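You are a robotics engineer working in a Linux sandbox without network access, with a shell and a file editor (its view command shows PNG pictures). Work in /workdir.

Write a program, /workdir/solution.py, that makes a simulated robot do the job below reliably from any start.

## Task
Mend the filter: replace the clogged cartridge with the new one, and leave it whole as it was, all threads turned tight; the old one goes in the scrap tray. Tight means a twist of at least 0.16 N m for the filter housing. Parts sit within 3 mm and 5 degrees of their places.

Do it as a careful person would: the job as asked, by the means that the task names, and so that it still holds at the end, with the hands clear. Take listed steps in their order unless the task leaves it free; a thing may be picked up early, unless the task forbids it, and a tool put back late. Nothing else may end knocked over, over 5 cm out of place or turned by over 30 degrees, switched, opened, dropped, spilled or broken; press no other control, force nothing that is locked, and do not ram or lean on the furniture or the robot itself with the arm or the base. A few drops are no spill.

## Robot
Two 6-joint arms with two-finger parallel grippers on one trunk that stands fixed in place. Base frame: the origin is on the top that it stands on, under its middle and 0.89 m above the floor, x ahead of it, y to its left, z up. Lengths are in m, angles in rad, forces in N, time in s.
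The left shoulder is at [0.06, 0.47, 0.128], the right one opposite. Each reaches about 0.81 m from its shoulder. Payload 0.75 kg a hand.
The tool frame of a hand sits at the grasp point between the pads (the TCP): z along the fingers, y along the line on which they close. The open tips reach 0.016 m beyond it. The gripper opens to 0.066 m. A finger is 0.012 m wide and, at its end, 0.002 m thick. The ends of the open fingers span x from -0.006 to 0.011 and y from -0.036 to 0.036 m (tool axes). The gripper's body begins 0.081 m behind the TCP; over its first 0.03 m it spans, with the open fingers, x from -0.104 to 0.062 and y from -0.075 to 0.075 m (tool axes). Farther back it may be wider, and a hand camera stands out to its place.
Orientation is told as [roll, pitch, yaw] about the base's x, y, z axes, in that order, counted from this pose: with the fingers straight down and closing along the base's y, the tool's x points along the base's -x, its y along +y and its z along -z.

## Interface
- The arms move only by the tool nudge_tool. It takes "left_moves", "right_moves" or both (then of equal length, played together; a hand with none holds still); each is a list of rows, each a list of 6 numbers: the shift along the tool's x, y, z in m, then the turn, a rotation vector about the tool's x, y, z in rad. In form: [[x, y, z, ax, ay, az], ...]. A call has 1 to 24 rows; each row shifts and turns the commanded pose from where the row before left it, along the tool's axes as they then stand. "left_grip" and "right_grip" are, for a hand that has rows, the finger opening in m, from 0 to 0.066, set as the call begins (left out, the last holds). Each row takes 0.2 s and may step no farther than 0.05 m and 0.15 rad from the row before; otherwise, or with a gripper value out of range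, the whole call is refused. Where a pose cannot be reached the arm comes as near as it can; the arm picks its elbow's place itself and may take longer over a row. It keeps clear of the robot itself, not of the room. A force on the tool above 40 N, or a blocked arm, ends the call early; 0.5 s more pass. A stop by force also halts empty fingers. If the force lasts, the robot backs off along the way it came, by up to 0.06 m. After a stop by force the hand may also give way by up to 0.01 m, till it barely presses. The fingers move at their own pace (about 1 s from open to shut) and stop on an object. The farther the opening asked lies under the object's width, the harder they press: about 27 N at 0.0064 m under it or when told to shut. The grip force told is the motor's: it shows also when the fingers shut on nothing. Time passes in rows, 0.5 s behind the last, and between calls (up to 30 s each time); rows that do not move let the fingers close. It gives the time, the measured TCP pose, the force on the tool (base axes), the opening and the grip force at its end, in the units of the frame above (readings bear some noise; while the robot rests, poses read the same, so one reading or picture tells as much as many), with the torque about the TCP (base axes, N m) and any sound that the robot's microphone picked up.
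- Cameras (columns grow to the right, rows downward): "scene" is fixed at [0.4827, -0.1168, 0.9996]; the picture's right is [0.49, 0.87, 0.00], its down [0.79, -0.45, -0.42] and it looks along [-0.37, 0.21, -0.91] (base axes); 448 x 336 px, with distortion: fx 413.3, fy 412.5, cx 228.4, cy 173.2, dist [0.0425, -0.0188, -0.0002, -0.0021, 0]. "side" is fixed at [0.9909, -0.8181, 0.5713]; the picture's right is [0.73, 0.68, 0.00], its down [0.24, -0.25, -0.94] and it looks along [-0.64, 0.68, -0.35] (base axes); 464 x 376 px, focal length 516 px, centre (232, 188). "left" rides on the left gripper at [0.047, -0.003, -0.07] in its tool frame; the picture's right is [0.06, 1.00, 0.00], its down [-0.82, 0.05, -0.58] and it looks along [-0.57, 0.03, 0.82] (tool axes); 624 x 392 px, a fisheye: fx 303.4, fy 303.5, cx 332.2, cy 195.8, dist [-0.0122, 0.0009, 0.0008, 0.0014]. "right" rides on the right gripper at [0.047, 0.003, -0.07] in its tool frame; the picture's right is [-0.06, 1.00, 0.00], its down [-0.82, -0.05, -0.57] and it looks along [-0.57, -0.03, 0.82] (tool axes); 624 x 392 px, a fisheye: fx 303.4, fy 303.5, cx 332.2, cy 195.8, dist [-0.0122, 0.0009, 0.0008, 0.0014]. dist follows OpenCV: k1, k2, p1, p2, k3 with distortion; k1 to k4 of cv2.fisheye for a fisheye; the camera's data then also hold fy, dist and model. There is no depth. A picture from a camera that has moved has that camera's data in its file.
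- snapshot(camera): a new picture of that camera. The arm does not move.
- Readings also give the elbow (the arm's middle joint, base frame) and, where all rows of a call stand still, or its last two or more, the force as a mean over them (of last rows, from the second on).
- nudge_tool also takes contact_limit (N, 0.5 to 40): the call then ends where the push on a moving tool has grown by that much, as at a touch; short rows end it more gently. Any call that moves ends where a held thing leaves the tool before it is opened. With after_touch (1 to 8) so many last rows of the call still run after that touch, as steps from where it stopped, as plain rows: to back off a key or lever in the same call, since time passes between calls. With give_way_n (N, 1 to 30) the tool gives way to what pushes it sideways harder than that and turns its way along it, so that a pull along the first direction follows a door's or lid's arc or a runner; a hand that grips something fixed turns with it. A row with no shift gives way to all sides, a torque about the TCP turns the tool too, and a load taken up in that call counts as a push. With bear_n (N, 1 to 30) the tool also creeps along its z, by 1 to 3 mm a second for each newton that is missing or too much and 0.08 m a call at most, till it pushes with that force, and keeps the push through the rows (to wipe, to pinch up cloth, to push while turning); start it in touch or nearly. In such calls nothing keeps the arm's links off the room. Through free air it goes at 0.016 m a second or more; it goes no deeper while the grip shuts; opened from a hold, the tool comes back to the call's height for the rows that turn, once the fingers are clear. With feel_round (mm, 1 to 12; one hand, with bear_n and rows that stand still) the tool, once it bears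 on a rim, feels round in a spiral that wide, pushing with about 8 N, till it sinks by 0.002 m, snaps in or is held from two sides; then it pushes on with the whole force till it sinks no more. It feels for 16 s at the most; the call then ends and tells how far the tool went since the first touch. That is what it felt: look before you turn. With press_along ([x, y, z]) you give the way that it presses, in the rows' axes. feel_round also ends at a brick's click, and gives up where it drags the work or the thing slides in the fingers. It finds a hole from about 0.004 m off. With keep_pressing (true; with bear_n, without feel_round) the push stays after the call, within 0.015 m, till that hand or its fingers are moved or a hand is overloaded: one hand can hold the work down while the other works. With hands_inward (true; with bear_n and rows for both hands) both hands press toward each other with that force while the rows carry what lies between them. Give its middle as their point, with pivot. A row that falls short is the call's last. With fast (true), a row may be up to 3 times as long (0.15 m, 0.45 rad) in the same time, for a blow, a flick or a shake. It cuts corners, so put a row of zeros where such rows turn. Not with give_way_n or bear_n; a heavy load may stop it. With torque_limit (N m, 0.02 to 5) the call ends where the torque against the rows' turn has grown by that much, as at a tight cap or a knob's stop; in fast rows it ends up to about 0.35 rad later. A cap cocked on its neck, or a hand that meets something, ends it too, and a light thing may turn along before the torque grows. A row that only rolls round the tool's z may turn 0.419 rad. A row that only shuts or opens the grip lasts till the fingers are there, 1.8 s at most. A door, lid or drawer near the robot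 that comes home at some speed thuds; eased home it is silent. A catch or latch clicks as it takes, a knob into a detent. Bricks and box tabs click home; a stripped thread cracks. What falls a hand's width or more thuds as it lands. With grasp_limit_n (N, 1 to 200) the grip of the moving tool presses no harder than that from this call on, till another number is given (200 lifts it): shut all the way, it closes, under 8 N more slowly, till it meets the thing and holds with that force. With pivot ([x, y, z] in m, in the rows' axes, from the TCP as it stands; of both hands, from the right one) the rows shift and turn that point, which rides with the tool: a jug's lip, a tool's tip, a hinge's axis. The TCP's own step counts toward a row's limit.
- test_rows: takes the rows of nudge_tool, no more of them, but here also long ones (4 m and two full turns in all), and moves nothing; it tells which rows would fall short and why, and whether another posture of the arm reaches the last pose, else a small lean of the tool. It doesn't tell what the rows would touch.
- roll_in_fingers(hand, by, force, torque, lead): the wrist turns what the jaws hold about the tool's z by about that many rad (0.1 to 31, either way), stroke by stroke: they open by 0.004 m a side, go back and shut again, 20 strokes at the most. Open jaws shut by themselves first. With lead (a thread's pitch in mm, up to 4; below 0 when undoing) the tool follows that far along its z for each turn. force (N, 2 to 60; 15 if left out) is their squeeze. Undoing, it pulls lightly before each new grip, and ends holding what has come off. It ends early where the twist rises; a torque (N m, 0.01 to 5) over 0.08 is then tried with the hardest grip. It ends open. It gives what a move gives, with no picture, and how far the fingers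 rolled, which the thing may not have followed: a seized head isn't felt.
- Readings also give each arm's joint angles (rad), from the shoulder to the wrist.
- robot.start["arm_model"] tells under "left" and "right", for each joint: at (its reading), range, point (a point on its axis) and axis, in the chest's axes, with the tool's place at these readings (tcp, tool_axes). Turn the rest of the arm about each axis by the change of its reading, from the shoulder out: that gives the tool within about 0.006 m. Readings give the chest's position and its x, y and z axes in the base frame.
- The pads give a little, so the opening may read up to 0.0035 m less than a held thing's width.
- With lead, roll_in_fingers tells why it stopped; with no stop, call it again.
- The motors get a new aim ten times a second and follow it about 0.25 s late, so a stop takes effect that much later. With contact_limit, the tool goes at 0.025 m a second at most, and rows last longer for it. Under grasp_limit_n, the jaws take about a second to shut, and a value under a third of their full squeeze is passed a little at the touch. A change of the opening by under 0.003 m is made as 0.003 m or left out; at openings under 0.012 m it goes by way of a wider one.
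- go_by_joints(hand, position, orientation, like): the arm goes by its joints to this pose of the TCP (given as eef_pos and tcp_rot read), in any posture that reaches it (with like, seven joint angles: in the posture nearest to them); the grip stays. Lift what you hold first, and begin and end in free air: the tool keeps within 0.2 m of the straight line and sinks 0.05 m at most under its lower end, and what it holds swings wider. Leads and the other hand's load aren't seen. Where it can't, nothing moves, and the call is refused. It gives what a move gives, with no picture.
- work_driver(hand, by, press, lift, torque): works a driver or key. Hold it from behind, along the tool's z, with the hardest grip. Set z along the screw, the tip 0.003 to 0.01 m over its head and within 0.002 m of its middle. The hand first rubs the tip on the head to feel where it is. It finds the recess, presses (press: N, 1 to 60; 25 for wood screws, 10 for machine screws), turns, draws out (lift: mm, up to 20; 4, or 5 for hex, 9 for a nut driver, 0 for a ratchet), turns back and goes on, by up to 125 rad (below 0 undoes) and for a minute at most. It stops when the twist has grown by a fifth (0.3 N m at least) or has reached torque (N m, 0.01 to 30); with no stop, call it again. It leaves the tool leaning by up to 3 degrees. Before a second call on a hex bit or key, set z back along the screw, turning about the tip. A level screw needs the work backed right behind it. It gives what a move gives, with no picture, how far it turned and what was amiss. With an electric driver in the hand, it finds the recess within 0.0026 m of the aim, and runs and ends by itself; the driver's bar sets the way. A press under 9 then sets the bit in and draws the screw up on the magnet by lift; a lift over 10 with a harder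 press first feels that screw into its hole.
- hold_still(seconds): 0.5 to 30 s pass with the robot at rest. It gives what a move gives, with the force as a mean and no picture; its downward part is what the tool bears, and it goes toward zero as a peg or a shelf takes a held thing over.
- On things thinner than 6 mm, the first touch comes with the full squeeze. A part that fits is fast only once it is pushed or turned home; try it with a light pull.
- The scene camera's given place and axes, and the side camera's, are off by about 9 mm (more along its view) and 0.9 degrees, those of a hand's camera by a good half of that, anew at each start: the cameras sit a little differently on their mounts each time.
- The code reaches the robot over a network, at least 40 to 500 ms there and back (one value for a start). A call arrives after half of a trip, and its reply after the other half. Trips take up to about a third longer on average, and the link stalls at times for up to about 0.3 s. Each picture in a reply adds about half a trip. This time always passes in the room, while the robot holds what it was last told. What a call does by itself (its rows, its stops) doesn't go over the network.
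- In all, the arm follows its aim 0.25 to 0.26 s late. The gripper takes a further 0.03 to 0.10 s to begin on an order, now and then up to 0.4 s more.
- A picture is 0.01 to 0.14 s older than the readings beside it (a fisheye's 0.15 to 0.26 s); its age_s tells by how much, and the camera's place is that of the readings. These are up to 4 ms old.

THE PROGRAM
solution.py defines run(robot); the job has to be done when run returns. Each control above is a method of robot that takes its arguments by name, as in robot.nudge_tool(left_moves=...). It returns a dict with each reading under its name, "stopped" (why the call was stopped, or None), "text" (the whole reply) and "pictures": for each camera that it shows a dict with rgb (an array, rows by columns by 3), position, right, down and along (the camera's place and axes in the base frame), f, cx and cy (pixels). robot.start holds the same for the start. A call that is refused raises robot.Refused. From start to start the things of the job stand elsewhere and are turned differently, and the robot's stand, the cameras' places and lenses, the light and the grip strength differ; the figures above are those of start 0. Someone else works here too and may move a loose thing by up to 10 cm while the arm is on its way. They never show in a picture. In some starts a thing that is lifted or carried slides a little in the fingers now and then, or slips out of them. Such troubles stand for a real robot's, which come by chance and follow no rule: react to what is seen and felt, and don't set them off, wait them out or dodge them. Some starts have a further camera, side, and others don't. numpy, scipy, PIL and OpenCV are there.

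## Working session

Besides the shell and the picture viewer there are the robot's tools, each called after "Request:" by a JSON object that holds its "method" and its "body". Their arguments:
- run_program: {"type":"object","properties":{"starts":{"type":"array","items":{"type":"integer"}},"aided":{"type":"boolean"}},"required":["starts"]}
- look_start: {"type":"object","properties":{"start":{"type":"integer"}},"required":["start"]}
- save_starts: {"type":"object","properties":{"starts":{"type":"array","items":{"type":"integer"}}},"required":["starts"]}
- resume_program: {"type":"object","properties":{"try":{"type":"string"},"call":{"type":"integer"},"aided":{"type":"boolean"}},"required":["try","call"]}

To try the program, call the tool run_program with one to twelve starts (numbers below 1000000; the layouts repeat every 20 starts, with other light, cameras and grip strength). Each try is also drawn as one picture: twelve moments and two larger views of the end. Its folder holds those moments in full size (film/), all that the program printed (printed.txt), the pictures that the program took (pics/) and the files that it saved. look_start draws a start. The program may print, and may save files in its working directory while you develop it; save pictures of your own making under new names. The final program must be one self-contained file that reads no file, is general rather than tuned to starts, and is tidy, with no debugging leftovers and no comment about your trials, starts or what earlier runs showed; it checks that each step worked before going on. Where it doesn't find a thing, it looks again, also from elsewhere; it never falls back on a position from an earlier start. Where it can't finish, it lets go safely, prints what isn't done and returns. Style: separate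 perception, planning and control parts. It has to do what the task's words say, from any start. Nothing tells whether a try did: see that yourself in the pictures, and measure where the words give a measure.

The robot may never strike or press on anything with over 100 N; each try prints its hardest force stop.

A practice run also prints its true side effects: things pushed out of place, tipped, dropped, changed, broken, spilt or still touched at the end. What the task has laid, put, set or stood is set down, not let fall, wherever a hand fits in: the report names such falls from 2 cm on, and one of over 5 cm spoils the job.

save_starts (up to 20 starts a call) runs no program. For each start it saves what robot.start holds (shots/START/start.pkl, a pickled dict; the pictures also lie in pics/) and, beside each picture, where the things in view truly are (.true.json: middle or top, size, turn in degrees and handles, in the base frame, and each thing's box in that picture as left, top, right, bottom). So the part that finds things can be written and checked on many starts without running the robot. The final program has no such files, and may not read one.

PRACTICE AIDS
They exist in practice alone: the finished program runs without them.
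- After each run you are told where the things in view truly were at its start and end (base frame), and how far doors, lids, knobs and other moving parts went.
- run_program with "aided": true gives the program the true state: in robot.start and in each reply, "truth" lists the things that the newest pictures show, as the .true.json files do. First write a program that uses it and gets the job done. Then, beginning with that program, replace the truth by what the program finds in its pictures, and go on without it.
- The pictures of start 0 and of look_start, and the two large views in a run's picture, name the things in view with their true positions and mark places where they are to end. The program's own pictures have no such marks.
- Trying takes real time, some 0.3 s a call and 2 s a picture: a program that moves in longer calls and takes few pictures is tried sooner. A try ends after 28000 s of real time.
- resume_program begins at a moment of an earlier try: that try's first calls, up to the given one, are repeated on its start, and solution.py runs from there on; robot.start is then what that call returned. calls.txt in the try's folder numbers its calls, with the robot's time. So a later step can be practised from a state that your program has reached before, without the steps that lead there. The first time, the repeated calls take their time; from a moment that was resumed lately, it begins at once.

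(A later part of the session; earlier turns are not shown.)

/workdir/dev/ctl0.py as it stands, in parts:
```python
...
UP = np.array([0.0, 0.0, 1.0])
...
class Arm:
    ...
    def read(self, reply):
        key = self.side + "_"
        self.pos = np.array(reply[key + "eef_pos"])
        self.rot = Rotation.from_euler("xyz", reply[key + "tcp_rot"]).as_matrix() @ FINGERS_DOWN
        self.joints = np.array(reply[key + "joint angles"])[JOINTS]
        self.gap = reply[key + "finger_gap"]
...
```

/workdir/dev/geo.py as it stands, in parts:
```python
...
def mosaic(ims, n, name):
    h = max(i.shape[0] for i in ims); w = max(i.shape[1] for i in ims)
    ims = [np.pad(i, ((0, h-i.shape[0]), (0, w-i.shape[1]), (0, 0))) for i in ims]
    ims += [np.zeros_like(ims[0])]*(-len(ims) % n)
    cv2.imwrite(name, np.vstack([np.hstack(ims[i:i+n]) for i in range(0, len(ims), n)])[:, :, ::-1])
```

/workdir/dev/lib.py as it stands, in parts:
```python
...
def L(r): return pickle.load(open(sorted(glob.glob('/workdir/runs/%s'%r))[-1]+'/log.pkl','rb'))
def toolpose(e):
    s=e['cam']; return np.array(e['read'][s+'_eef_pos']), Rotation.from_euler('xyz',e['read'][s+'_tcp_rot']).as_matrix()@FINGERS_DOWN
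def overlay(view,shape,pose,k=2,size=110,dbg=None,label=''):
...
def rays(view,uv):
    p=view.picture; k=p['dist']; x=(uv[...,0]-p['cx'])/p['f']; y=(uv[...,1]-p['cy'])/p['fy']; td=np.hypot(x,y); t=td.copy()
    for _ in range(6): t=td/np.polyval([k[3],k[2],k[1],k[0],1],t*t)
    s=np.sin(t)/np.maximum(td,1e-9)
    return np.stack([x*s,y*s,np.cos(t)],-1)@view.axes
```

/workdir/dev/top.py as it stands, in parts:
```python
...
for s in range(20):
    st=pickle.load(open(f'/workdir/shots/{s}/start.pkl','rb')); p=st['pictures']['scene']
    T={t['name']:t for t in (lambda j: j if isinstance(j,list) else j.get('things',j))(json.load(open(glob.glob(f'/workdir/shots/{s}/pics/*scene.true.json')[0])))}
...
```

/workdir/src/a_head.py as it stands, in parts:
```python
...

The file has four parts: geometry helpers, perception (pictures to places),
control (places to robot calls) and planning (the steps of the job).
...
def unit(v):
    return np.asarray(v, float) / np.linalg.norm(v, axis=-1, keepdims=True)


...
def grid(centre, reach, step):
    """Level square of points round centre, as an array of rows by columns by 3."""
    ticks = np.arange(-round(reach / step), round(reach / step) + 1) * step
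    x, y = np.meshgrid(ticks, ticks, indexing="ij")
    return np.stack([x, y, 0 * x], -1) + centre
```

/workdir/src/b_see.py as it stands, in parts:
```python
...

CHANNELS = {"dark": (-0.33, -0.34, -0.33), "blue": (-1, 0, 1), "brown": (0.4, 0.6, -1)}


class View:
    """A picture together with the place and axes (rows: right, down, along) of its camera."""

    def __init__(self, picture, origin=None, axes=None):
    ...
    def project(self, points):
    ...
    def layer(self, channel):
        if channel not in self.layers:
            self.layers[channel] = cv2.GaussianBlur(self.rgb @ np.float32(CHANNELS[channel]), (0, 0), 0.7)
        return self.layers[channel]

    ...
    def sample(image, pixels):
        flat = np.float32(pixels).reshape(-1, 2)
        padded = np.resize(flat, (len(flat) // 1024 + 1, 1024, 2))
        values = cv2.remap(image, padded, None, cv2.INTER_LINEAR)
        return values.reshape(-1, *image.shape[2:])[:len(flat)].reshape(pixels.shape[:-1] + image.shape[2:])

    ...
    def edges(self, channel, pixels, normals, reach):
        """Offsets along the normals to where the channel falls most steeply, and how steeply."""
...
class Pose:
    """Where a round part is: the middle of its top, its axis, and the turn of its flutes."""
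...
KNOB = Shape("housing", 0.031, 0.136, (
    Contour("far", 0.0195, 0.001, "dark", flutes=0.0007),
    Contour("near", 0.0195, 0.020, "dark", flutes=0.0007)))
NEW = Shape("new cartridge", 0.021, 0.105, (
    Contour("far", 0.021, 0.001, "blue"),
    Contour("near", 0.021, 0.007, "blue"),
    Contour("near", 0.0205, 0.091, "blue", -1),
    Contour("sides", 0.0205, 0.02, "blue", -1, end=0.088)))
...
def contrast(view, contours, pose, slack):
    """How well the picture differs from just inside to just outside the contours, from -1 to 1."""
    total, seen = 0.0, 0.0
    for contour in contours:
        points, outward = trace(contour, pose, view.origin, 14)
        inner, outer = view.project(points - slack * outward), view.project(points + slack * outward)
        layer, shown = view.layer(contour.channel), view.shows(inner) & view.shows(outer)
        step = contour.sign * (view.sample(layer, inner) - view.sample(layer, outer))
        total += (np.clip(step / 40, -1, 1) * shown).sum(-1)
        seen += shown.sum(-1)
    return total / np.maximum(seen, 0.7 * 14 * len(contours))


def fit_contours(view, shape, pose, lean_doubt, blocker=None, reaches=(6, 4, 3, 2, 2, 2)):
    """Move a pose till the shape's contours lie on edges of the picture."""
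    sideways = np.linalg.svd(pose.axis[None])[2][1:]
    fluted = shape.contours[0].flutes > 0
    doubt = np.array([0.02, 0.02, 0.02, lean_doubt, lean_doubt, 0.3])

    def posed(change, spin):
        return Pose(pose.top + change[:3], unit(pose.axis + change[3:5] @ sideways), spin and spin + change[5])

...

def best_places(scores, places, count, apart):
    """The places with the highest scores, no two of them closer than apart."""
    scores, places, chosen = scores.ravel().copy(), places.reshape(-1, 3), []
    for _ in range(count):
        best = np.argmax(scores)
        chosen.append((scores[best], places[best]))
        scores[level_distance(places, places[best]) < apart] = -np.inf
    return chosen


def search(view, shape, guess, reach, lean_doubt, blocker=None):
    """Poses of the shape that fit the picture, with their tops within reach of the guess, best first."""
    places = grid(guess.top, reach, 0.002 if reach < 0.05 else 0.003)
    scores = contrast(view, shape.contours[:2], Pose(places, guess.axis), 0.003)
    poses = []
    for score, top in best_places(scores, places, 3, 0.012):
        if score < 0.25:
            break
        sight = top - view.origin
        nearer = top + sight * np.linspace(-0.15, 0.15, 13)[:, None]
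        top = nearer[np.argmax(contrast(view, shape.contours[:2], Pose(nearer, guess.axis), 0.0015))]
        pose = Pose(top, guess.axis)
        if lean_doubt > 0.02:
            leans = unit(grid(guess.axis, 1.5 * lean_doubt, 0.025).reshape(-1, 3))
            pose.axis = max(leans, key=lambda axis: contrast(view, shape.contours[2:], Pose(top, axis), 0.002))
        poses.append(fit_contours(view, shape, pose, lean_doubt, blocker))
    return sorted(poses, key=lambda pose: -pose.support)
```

View /workdir/v/a.png

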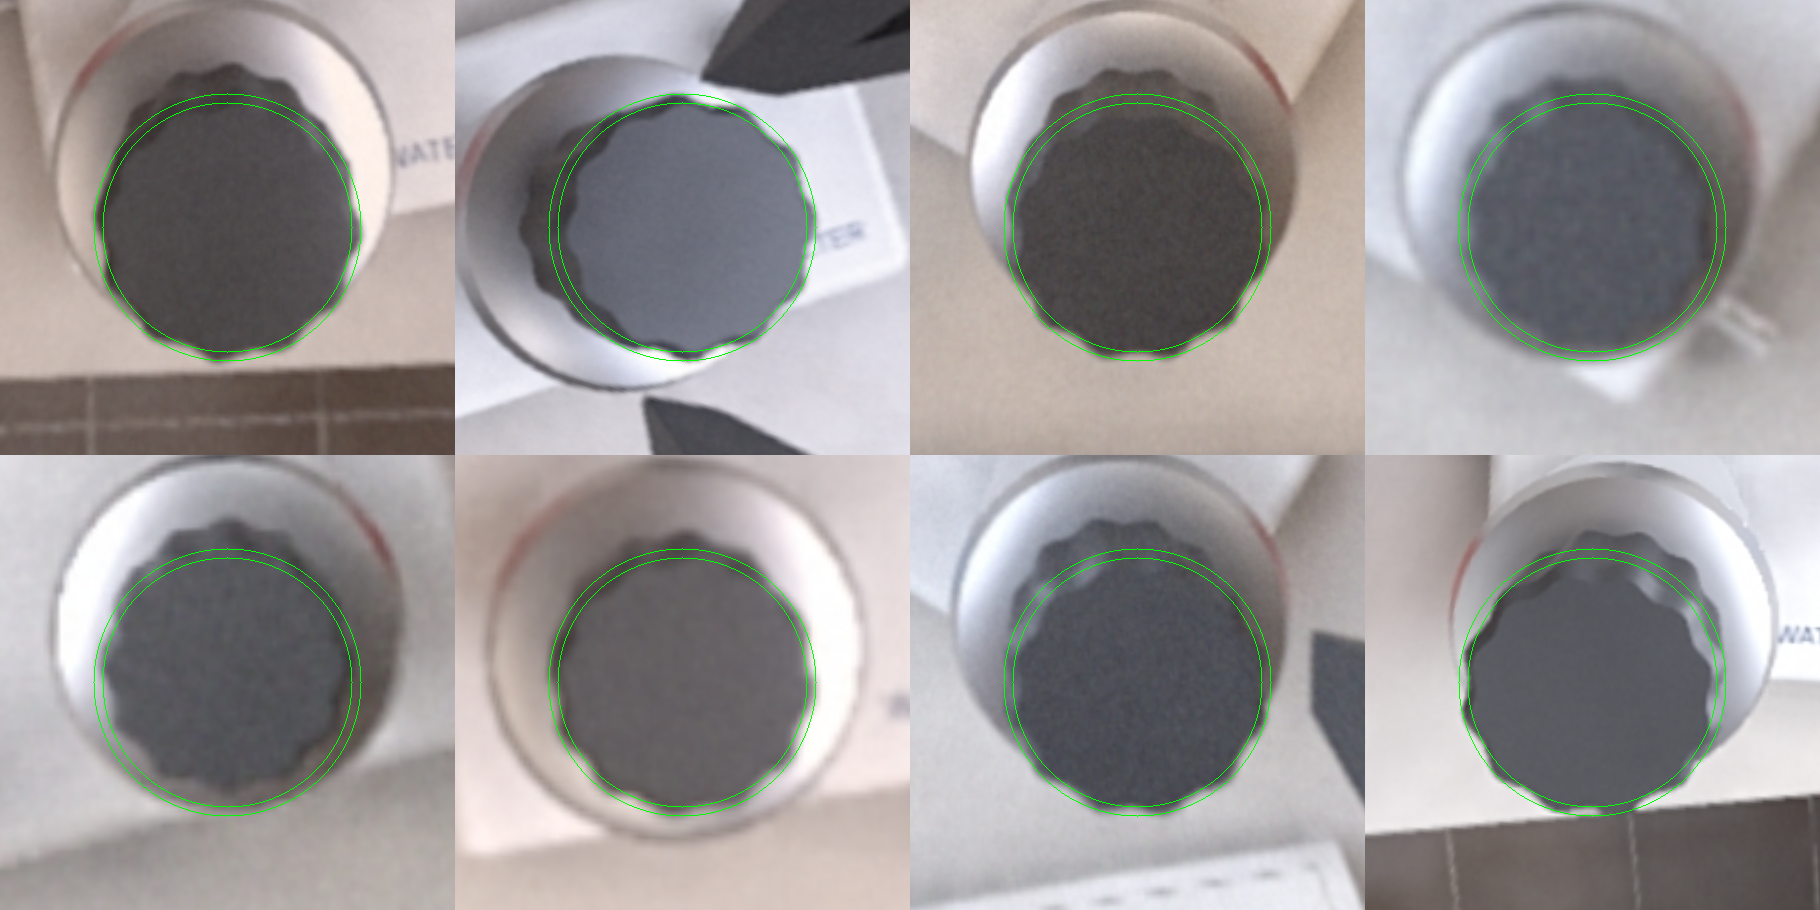

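```bash
cd /workdir && python3 - <<'E'
import re
s=open('src/b_see.py').read()
s=s.replace('''CHANNELS = {"dark": (-0.33, -0.34, -0.33), "blue": (-1, 0, 1), "brown": (0.4, 0.6, -1)}
''','''CHANNELS = {
    "dark": lambda r, g, b: -100 * np.log(r + g + b + 60),
    "blue": lambda r, g, b: b - r,
    "brown": lambda r, g, b: 0.4 * r + 0.6 * g - b,
}
''')
s=s.replace("cv2.GaussianBlur(self.rgb @ np.float32(CHANNELS[channel]), (0, 0), 0.7)","CHANNELS[channel](*cv2.split(cv2.GaussianBlur(self.rgb, (0, 0), 0.7)))")
a=s.index('def best_places'); 
s=s[:a]+'''def best_places(scores, places, count, apart):
    """The places with the highest scores, no two of them closer than apart."""
    scores, places, chosen = scores.ravel().copy(), places.reshape(-1, 3), []
    for _ in range(count):
        best = np.argmax(scores)
        chosen.append(places[best])
        scores[np.linalg.norm(places - places[best], axis=-1) < apart] = -np.inf
    return chosen


def search(view, shape, guess, reach, lean_doubt, blocker=None):
    """The pose of the shape that fits the picture best, with its top within about reach of the guess."""
    outline = shape.contours[:2]
    places = grid(guess.top, reach, 0.002 if reach < 0.05 else 0.003)
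    poses = []
    for place in best_places(contrast(view, outline, Pose(places, guess.axis), 0.003), places, 4, 0.01):
        near = view.origin + (grid(place, 0.004, 0.001) - view.origin) * np.linspace(0.85, 1.15, 13)[:, None, None, None]
        for top in best_places(contrast(view, outline, Pose(near, guess.axis), 0.0012), near, 2, 0.01):
            pose = Pose(top, guess.axis)
            if lean_doubt > 0.02:
                leans = unit(grid(guess.axis, 1.5 * lean_doubt, 0.03).reshape(-1, 3))
                pose.axis = max(leans, key=lambda axis: contrast(view, shape.contours[2:], Pose(top, axis), 0.002))
            poses.append(fit_contours(view, shape, pose, lean_doubt, blocker))
        if max(pose.support for pose in poses) > 0.75:
            break
    return max(poses, key=lambda pose: pose.support)

'''
s=s.replace("reaches=(6, 4, 3, 2, 2, 2)","reaches=(4, 3, 3, 2, 2, 2)")
s=s.replace("np.clip(step / 40, -1, 1) * shown","step / (np.abs(step) + 25) * shown")
s=s.replace("0.0205","0.020")
open('src/b_see.py','w').write(s)
E
cat > /tmp/t1.py <<'E'
import sys; sys.path.insert(0,'/workdir/dev')
from lib import *
ims=[]; out=[]
for s in (0,2,4,5,7,10,16,18,19):
    l=L('013_start%d'%s); row=''
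    for i in (1,3,5,7,9,2,4,6,8,10):
        e=l[i]; v=View(e['pic']); t0=time.time()
        sh,n,dz,ld=(KNOB,'filter housing',.068,.001) if e['tag'][0]=='H' else (NEW,'new cartridge',.0525,.08)
        top=np.array(e['truth'][n]['centre'])+[0,0,dz]
        p=search(v,sh,Pose(top,UP),0.04,ld)
        p=fit_contours(v,sh,p,ld,reaches=(3,3,2,2))
        row+='%5.1f(%.2f) '%((p.top-top)[2]*1000,p.support)
        out.append((s,i,sh.name,p,v.debug,top))
        if p.support<0.72: ims.append(overlay(v,sh,p,1.6,80,v.debug,'%d %s'%(s,e['tag'])))
    print('%2d'%s,row)
pickle.dump([(s,i,n,p.__dict__,d,t) for s,i,n,p,d,t in out],open('/tmp/fits.pkl','wb'))
mosaic(ims[:35],7,'/workdir/v/a.png')
E
python3 /tmp/t1.py
```

```text
 0  -8.4(0.88)  -7.8(0.61)  -6.3(0.84)  -6.1(0.66)  -5.9(0.68) -12.9(0.84)  -6.7(0.78)  -6.6(0.73)  -6.1(0.74)  -5.7(0.71) 
 2  -9.2(0.66)  -5.7(0.88) -10.8(0.80)  -9.5(0.89)  -7.5(0.74)  -6.5(0.83)  -3.0(0.70)  -2.9(0.67)  -1.0(0.68)  -0.4(0.65) 
 4  -9.4(0.88)   0.1(0.88)  -6.8(0.85)  -5.6(0.80)  -4.9(0.54)  -7.1(0.81)  -1.9(0.72)  -3.1(0.65)  -0.3(0.65)  -0.5(0.65) 
 5  -2.6(0.82)  -2.1(0.96)  -1.6(0.97)  -1.3(0.92)  -1.3(0.88)  -6.6(0.88)  -3.1(0.69)  -0.6(0.70)   0.1(0.61)   0.3(0.63) 
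 7 -19.9(0.99) -11.4(0.58) -14.0(0.99) -12.7(0.95) -11.2(0.77)  -4.1(0.89)  -2.1(0.75)  -0.2(0.77)   0.6(0.75)   0.7(0.72) 
10 -12.3(0.95)  -9.4(0.59)  -8.1(0.98)  -7.5(0.83)  -7.4(0.89)  -7.5(0.77)  -6.9(0.79)  -5.0(0.78)  -4.6(0.73)  -4.7(0.74) 
16   5.3(0.93)   1.8(0.64)   6.6(0.71)   6.6(0.73)   7.0(0.65) -10.3(0.81)  -5.0(0.70)  -4.9(0.71)  -4.0(0.73)  -4.0(0.75) 
18   2.5(0.56)  -1.8(0.85)  -2.5(0.71)  -0.6(0.84)   5.4(0.40)  -6.7(0.74)  -1.8(0.68)  -1.5(0.62)   3.5(0.65)   3.7(0.67) 
19   8.1(0.59)   0.5(0.88)   1.1(0.88)   1.0(0.91)   1.4(0.68) -11.3(0.84)  -4.7(0.67)  -9.5(0.67)  -7.4(0.60)  -7.3(0.66) 
```

View /workdir/v/a.png

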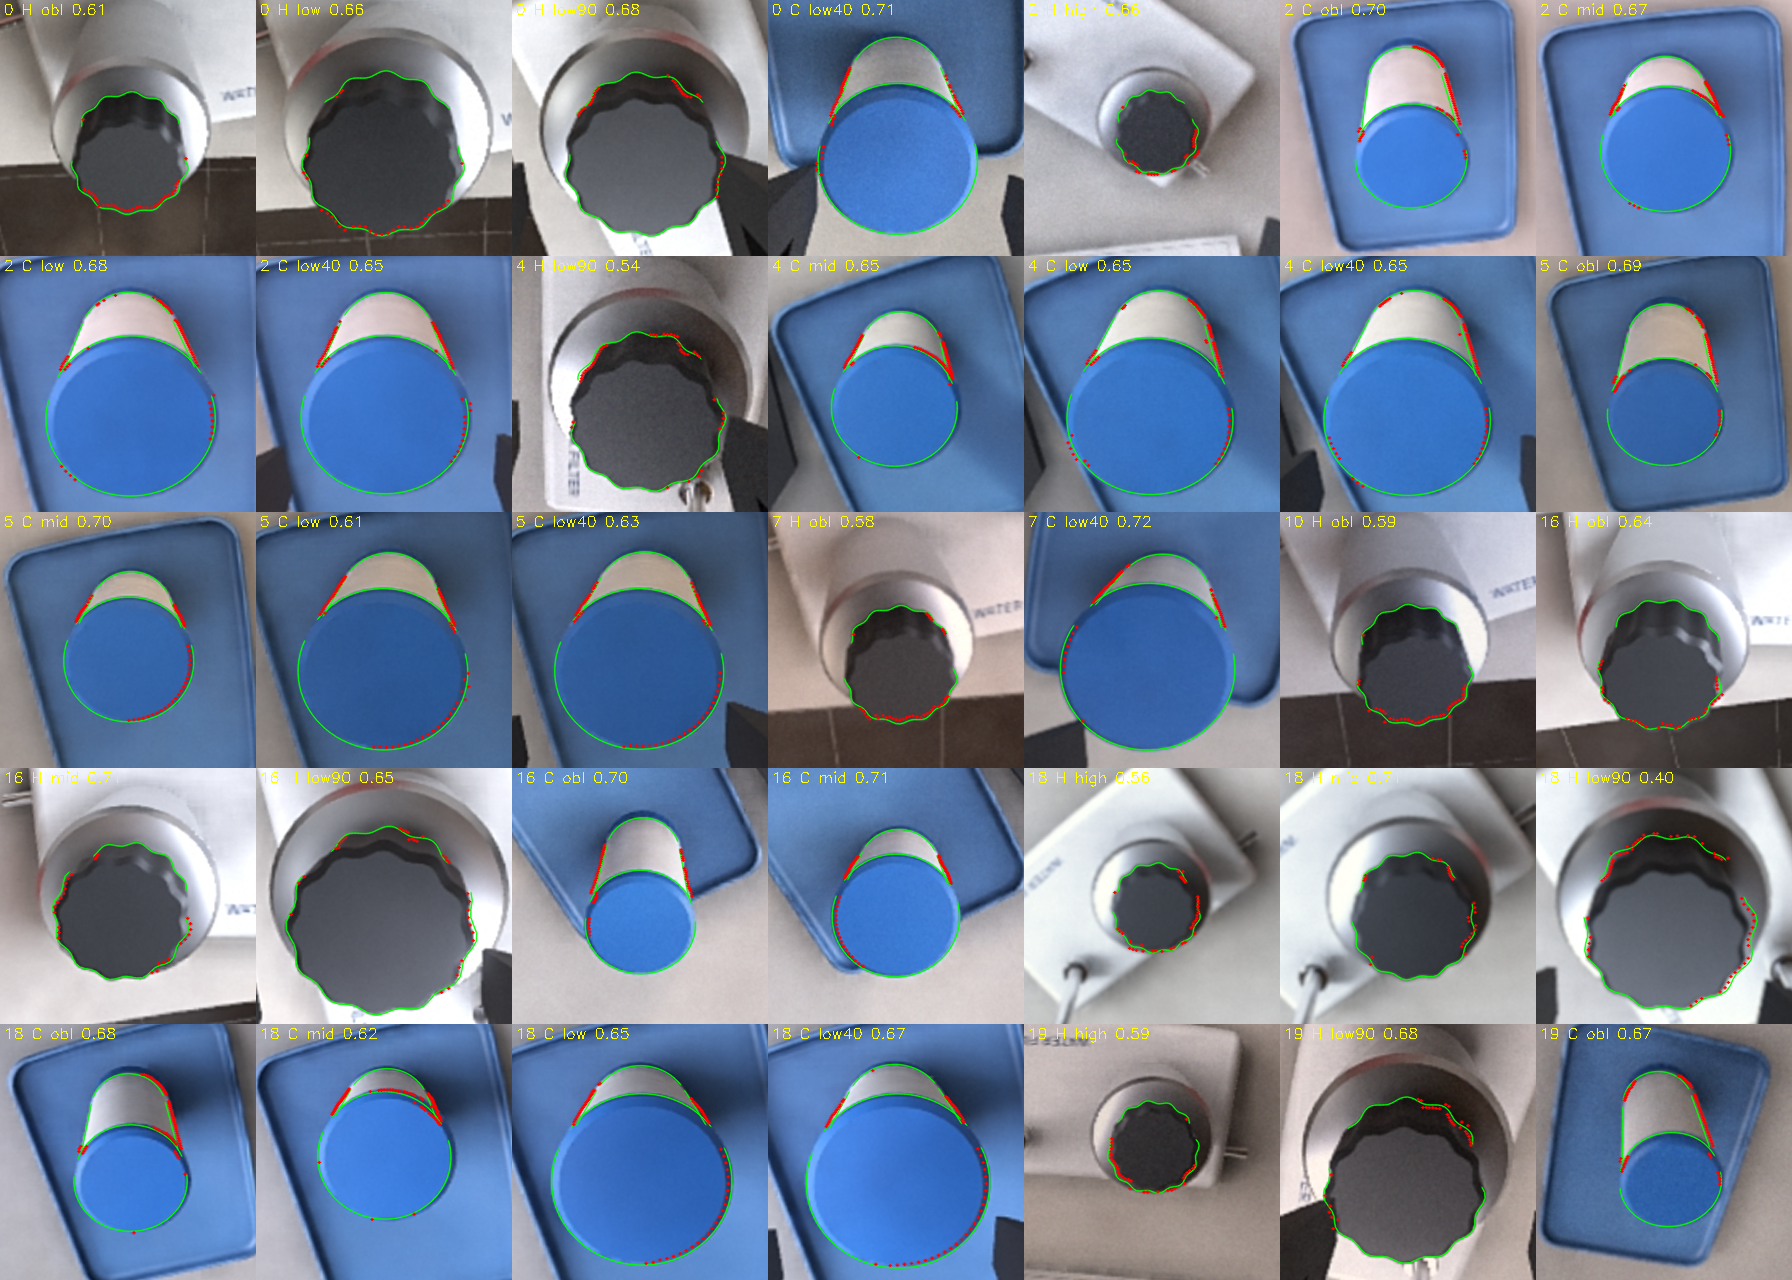

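```bash
cd /workdir && sed -i 's/0\.020, 0\.091/0.0208, 0.091/; s/"sides", 0\.020,/"sides", 0.0208,/' src/b_see.py && python3 /tmp/t1.py >/dev/null && cat > /tmp/t3.py <<'E'
import sys; sys.path.insert(0,'/workdir/dev')
from lib import *
from scipy.sparse import lil_matrix
F=pickle.load(open('/tmp/fits.pkl','rb')); logs={s:L('013_start%d'%s) for s in (0,2,4,5,7,10,16,18,19)}
def calib(name,shape,d0,mk):
    D=[]
    for s,i,n,p,dbg,top in F:
        if n!=name or p['support']<0.6: continue
        v=View(logs[s][i]['pic']); r=rays(v,dbg[0]).reshape(len(shape.contours),48,3); w=(dbg[4]*(np.abs(dbg[3])<1.5)).reshape(-1,48)
        D.append((s,i,v.origin,r,np.sqrt(w),p,top,v.picture['f']))
    nd=len(d0); starts=sorted({d[0] for d in D})
    def res(x):
        cs,bias=mk(x[:nd]); out=[]
        for k,(s,i,o,r,w,p,top,f) in enumerate(D):
            y=x[nd+len(starts)+6*k:][:6]; T=p['top']+y[:3]; a=unit(p['axis']+[y[3],y[4],0]); rr=[]
            for c,ry,ww in zip(cs,r,w):
                if c[0]=='sides':
                    n=unit(np.cross(ry,a)); e=(np.abs(n@(T-o))-c[1])/np.linalg.norm(T-a*.05-o)*f
                else:
                    C=T-a*c[2]; t=((C-o)@a)/(ry@a); q=o+ry*t[:,None]-C
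                    ph=12*(np.arctan2(q[:,1],q[:,0])-p['spin']-y[5])
                    e=(np.linalg.norm(q,axis=1)-c[1]-c[3]*np.cos(ph)-c[4]*np.cos(2*ph))/t*f
                rr.append((e-bias*c[5])*ww)
            pri=[y[5]*10,(T[2]-top[2]-x[nd+starts.index(s)])/0.0005]
            pri+= list(a[:2]/0.03*(name=='housing'))
            out.append(np.r_[np.concatenate(rr),pri])
        return np.concatenate(out)
    x0=np.r_[d0,np.zeros(len(starts)+6*len(D))]; m=len(res(x0))//len(D); S=lil_matrix((m*len(D),len(x0)))
    for k,d in enumerate(D):
        S[m*k:m*k+m,:nd]=1; S[m*k:m*k+m,nd+starts.index(d[0])]=1; S[m*k:m*k+m,nd+len(starts)+6*k:nd+len(starts)+6*k+6]=1
    sol=least_squares(res,x0,jac_sparsity=S,x_scale='jac',loss='soft_l1',f_scale=.5,max_nfev=40,tr_options=dict(atol=1e-10,btol=1e-10,maxiter=2000))
    print(name,'dims',sol.x[:nd]*1000,'rms',np.sqrt(np.mean(sol.fun**2)),'dz',np.round(sol.x[nd:nd+len(starts)]*1000,1))
    y=sol.x[nd+len(starts):].reshape(-1,6)
    for s in starts: print(s,[ (d[1],np.round((d[5]['top']+y[k,:3]-d[6])[2]*1000,1).item(),np.round(np.degrees((d[5]['axis']+[y[k,3],y[k,4],0])[:2]),1).tolist()) for k,d in enumerate(D) if d[0]==s])
calib('housing',KNOB,[.0195,.0195,.02,.0007,0,0.],lambda d:([('far',d[0],.001,d[3],d[4],1),('near',d[1],d[2],d[3],d[4],1)],d[5]*1000))
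calib('new cartridge',NEW,[.021,.021,.007,.091,0.],lambda d:([('far',d[0],.001,0,0,1),('near',d[1],d[2],0,0,1),('near',d[1],d[3],0,0,-1),('sides',d[1],0,0,0,-1)],d[4]*1000))
E
time python3 /tmp/t3.py
```

```text
housing dims [19.5519 19.5172 21.0642  0.6056  0.0058 -0.5807] rms 0.37366270088677966 dz [ -5.2  -7.3  -3.3  -0.6 -11.5  -6.8   6.9  -0.7   1.8]
0 [(1, -5.2, [0.3, -1.4]), (3, -5.4, [-1.0, -0.6]), (5, -5.2, [1.0, -0.9]), (7, -5.2, [0.6, -1.0]), (9, -5.2, [1.9, -0.8])]
2 [(1, -7.3, [1.1, 1.1]), (3, -5.2, [0.5, -0.3]), (5, -7.5, [-1.2, -2.5]), (7, -8.5, [-0.2, -1.8]), (9, -7.3, [-0.2, -2.6])]
4 [(1, -3.3, [-3.5, 1.0]), (3, 0.5, [-4.1, 0.1]), (5, -3.4, [-4.8, -0.5]), (7, -3.9, [-4.7, -0.4])]
5 [(1, -0.3, [1.8, 0.4]), (3, -1.2, [0.0, -0.1]), (5, -0.3, [0.3, -0.3]), (7, -0.7, [0.7, -0.6]), (9, -0.6, [-0.4, -0.2])]
7 [(1, -11.7, [-3.3, 0.3]), (5, -11.6, [-1.0, 1.3]), (7, -11.5, [-1.7, 1.3]), (9, -11.0, [-2.0, 1.2])]
10 [(1, -7.0, [-0.2, -0.4]), (5, -6.7, [0.8, 0.6]), (7, -6.8, [0.4, 0.2]), (9, -6.8, [0.6, 0.1])]
16 [(1, 7.0, [2.5, 0.0]), (3, 3.7, [1.7, 0.5]), (5, 7.0, [2.8, 1.1]), (7, 6.9, [1.9, 1.2]), (9, 7.0, [2.7, 1.6])]
18 [(3, -0.9, [-0.3, -0.8]), (5, -0.7, [-0.6, -1.1]), (7, -0.2, [0.1, -1.2])]
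19 [(3, 1.5, [0.5, 0.7]), (5, 2.2, [0.6, 0.5]), (7, 1.6, [0.1, 0.9]), (9, 2.0, [0.7, 0.9])]
new cartridge dims [20.6802 20.4707  7.5488 90.2652 -0.4081] rms 0.31680008572044005 dz [-3.3  1.4  1.7  2.4  3.4 -2.4 -1.4  4.7 -3.5]
0 [(2, -3.3, [-1.3, 0.7]), (4, -3.2, [-1.5, 0.5]), (6, -2.8, [-1.4, 0.4]), (8, -3.6, [-1.4, 0.3]), (10, -3.4, [-1.3, 0.3])]
2 [(2, 1.4, [-0.6, 0.0]), (4, 1.1, [-0.8, -0.0]), (6, 1.2, [-0.3, -0.3]), (8, 1.4, [-0.4, 0.1]), (10, 1.7, [-0.5, -0.0])]
4 [(2, 1.7, [-0.1, 0.6]), (4, 1.2, [-0.0, 0.9]), (6, 1.6, [0.2, 0.3]), (8, 1.9, [0.2, 0.7]), (10, 2.0, [0.2, 0.7])]
5 [(2, 2.4, [-0.5, -0.9]), (4, 0.3, [-0.4, -0.8]), (6, 2.6, [-0.4, -0.7]), (8, 2.4, [-0.4, -0.6]), (10, 2.6, [-0.4, -0.6])]
7 [(2, 3.7, [1.9, 5.4]), (4, 1.9, [1.9, 4.5]), (6, 3.6, [1.6, 4.8]), (8, 3.3, [1.4, 4.7]), (10, 3.3, [1.4, 4.9])]
10 [(2, -1.7, [1.8, 0.5]), (4, -3.7, [1.5, 0.0]), (6, -1.6, [1.6, 0.3]), (8, -2.5, [1.6, 0.2]), (10, -2.6, [1.5, 0.3])]
16 [(2, -1.4, [-0.5, 1.1]), (4, -1.4, [-0.9, 0.9]), (6, -1.1, [-0.6, 1.0]), (8, -1.5, [-0.6, 0.9]), (10, -1.4, [-0.6, 1.0])]
18 [(2, 4.5, [1.2, -2.0]), (4, 4.5, [1.0, -1.0]), (6, 3.4, [1.4, -2.1]), (8, 6.0, [1.0, -1.2]), (10, 5.7, [0.9, -1.3])]
19 [(2, -3.4, [-5.4, 2.2]), (4, -1.6, [-5.8, 1.2]), (6, -4.7, [-5.3, 2.3]), (8, -3.3, [-5.6, 2.5]), (10, -4.5, [-5.5, 2.1])]
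real	0m3.806s
user	0m3.777s
sys	0m0.138s
```

```bash
cd /workdir && cat > /tmp/t4.py <<'E'
import sys; sys.path.insert(0,'/workdir/dev')
from lib import *
def toolview(pic,p,R):
    v=View(pic); return View(pic,R.T@(v.origin-p),v.axes@R)
def lines(v,side):
    # dark mask -> corner points
    g=v.layer('dark'); out=[]
    for sg in (-1,1):
        A=v.project(np.array([-.006,sg*.034,.016])); best=None
        # wedge template search
        t=np.linspace(3,50,16); d1=unit([sg*.93,.37]); n1=np.array([sg*.37,-.93]); 
        u=np.stack(np.meshgrid(np.arange(-40,41),np.arange(-40,41)),-1)+A
        p1=u[...,None,:]+t[:,None]*d1; t2=np.linspace(3,20,16); p2=u[...,None,:]+t2[:,None]*np.array([-sg*.18,.98]); n2=np.array([-sg*.98,-.18])
        s=0
        for p,n in((p1,n1),(p2,n2)):
            st=v.sample(g,p-3*n)-v.sample(g,p+3*n); s=s+(st/(abs(st)+25)).mean(-1)
        i=np.unravel_index(np.argmax(s),s.shape); a=u[i]
        segs=[]
        for P,n in ((a+np.linspace(6,45,20)[:,None]*d1,n1),(a+np.linspace(4,19,12)[:,None]*np.array([-sg*.18,.98]),n2),(a+np.array([-sg*5,27])+np.linspace(6,50,20)[:,None]*np.array([sg*.3,.95]),np.array([-sg*.95,.3]))):
            o,st=v.edges('dark',P,np.tile(n,(len(P),1)),6); q=P+(o[:,None]+.55)*n
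            l=cv2.fitLine(np.float32(q),cv2.DIST_HUBER,0,.01,.01).ravel(); e=np.abs((q-l[2:])@[-l[1],l[0]]); segs.append((l,np.percentile(e,90),np.median(st)))
        X=lambda l,m:l[2:]+l[:2]*np.linalg.solve(np.c_[l[:2],-m[:2]],m[2:]-l[2:])[0]
        a,b=X(segs[0][0],segs[1][0]),X(segs[1][0],segs[2][0])
        dd=lambda l:l[:2]*np.sign(l[1])
        out.append((np.array([a+40*dd(segs[0][0]),a,b,b+45*dd(segs[2][0])]),max(x[1] for x in segs),min(x[2] for x in segs)))
    return out
D={'left':[],'right':[]}
items=[]
for s in range(20):
    st=pickle.load(open(f'/workdir/shots/{s}/start.pkl','rb'))
    for c in D: items.append((s,dict(cam=c,pic=st['pictures'][c],read=st)))
for s in (0,2,4,5,7,10,16,18,19):
    items+=[(s,e) for e in L('013_start%d'%s)[1:9]]
per={}
for s,e in items:
    v=toolview(e['pic'],*toolpose(e)); o=lines(v,e['cam'])
    if max(o[0][1],o[1][1])<0.5 and min(o[0][2],o[1][2])>12:
        r=rays(v,np.array([o[0][0],o[1][0]])); 
        # intersect with the plane z = 0.016
        q=v.origin+r*((0.016-v.origin[2])/r[...,2])[...,None]
        qy=v.origin+r*((np.array([-.033,.033])[:,None]-v.origin[1])/r[...,1])[...,None]
        per.setdefault((s,e['cam']),[]).append((q,v.origin))
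Q=[]
for k,v in sorted(per.items()):
    q=np.mean([x[0] for x in v],0); sd=np.std([x[0] for x in v],0)[:,1:3,:2].max(); Q.append((k[1],q))
    print(k,len(v),np.round(q[:,1:3,:2].ravel()*1000,1),'sd %.2f'%(sd*1000),np.round(v[0][1]*1000,1))
for c in D: print(c,np.round(np.mean([q for k,q in Q if k==c],0)[...,:2].reshape(2,-1)*1000,1))
E
python3 /tmp/t4.py
```

```text
(0, 'left') 3 [  8.7 -29.4  -1.4 -29.2   8.7  33.5  -1.2  33.4] sd 0.21 [ 47.7  -3.6 -70.3]
(1, 'left') 1 [  5.  -28.2  -4.3 -28.    4.8  32.1  -4.4  32.2] sd 0.00 [ 46.4  -3.  -70.6]
(1, 'right') 1 [  9.6 -35.9  -0.4 -35.9   9.7  29.1  -0.6  28.9] sd 0.00 [ 47.8   2.2 -70.2]
(2, 'right') 5 [  8.  -33.9  -3.  -33.9   8.   35.5  -3.   35.4] sd 0.14 [ 47.2   3.2 -70.2]
(4, 'left') 5 [ 11.5 -31.    1.1 -31.   10.9  37.7   0.   37.7] sd 0.29 [ 47.8  -2.7 -70.8]
(4, 'right') 1 [  6.1 -37.3  -4.8 -37.5   6.8  30.6  -3.6  30.4] sd 0.00 [ 46.7   3.  -70.1]
(6, 'left') 1 [  9.1 -32.9  -1.3 -32.9   8.5  33.4  -2.   33.3] sd 0.00 [ 47.2  -2.2 -70.5]
(7, 'left') 3 [  9.7 -41.6  -0.7 -41.6  10.   26.1  -0.5  26.1] sd 0.57 [ 46.6  -2.3 -70.3]
(8, 'right') 1 [  4.2 -35.5  -6.9 -35.3   5.6  34.4  -5.9  34.6] sd 0.00 [ 46.8   2.3 -69.9]
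(12, 'left') 1 [  6.3 -36.8  -4.6 -36.6   6.8  32.3  -4.2  32.3] sd 0.00 [ 46.7  -3.2 -70.5]
(12, 'right') 1 [  6.7 -32.   -2.9 -31.9   6.8  33.4  -3.4  33.1] sd 0.00 [ 48.    2.8 -70.1]
(13, 'left') 1 [  3.  -28.2  -7.8 -27.9   3.2  40.5  -7.5  40.4] sd 0.00 [ 47.6  -2.5 -70.6]
(15, 'right') 1 [ 10.5 -28.3   1.2 -28.3  10.2  32.5   0.4  32.4] sd 0.00 [ 47.    3.2 -70. ]
(17, 'right') 1 [  6.5 -31.4  -4.6 -31.6   6.7  37.4  -4.4  37.3] sd 0.00 [ 47.4   2.9 -70.3]
(18, 'left') 4 [  5.8 -31.1  -5.1 -31.1   5.9  38.3  -4.8  38.4] sd 0.26 [ 46.3  -3.2 -70.6]
(19, 'left') 5 [  5.1 -33.3  -5.5 -33.3   4.5  33.5  -6.2  33.5] sd 0.20 [ 47.9  -2.7 -70.3]
(19, 'right') 3 [  6.2 -28.4  -4.  -28.3   6.5  36.9  -3.7  36.8] sd 0.16 [ 46.7   2.9 -70. ]
left [[  1.8 -46.9   7.1 -32.5  -3.3 -32.4 -21.9 -40.9]
 [  2.3  49.7   7.   34.2  -3.4  34.2 -22.3  44.6]]
right [[  2.4 -48.1   7.2 -32.8  -3.2 -32.8 -22.  -42.9]
 [  2.6  48.3   7.5  33.7  -3.   33.6 -21.5  42.5]]
```

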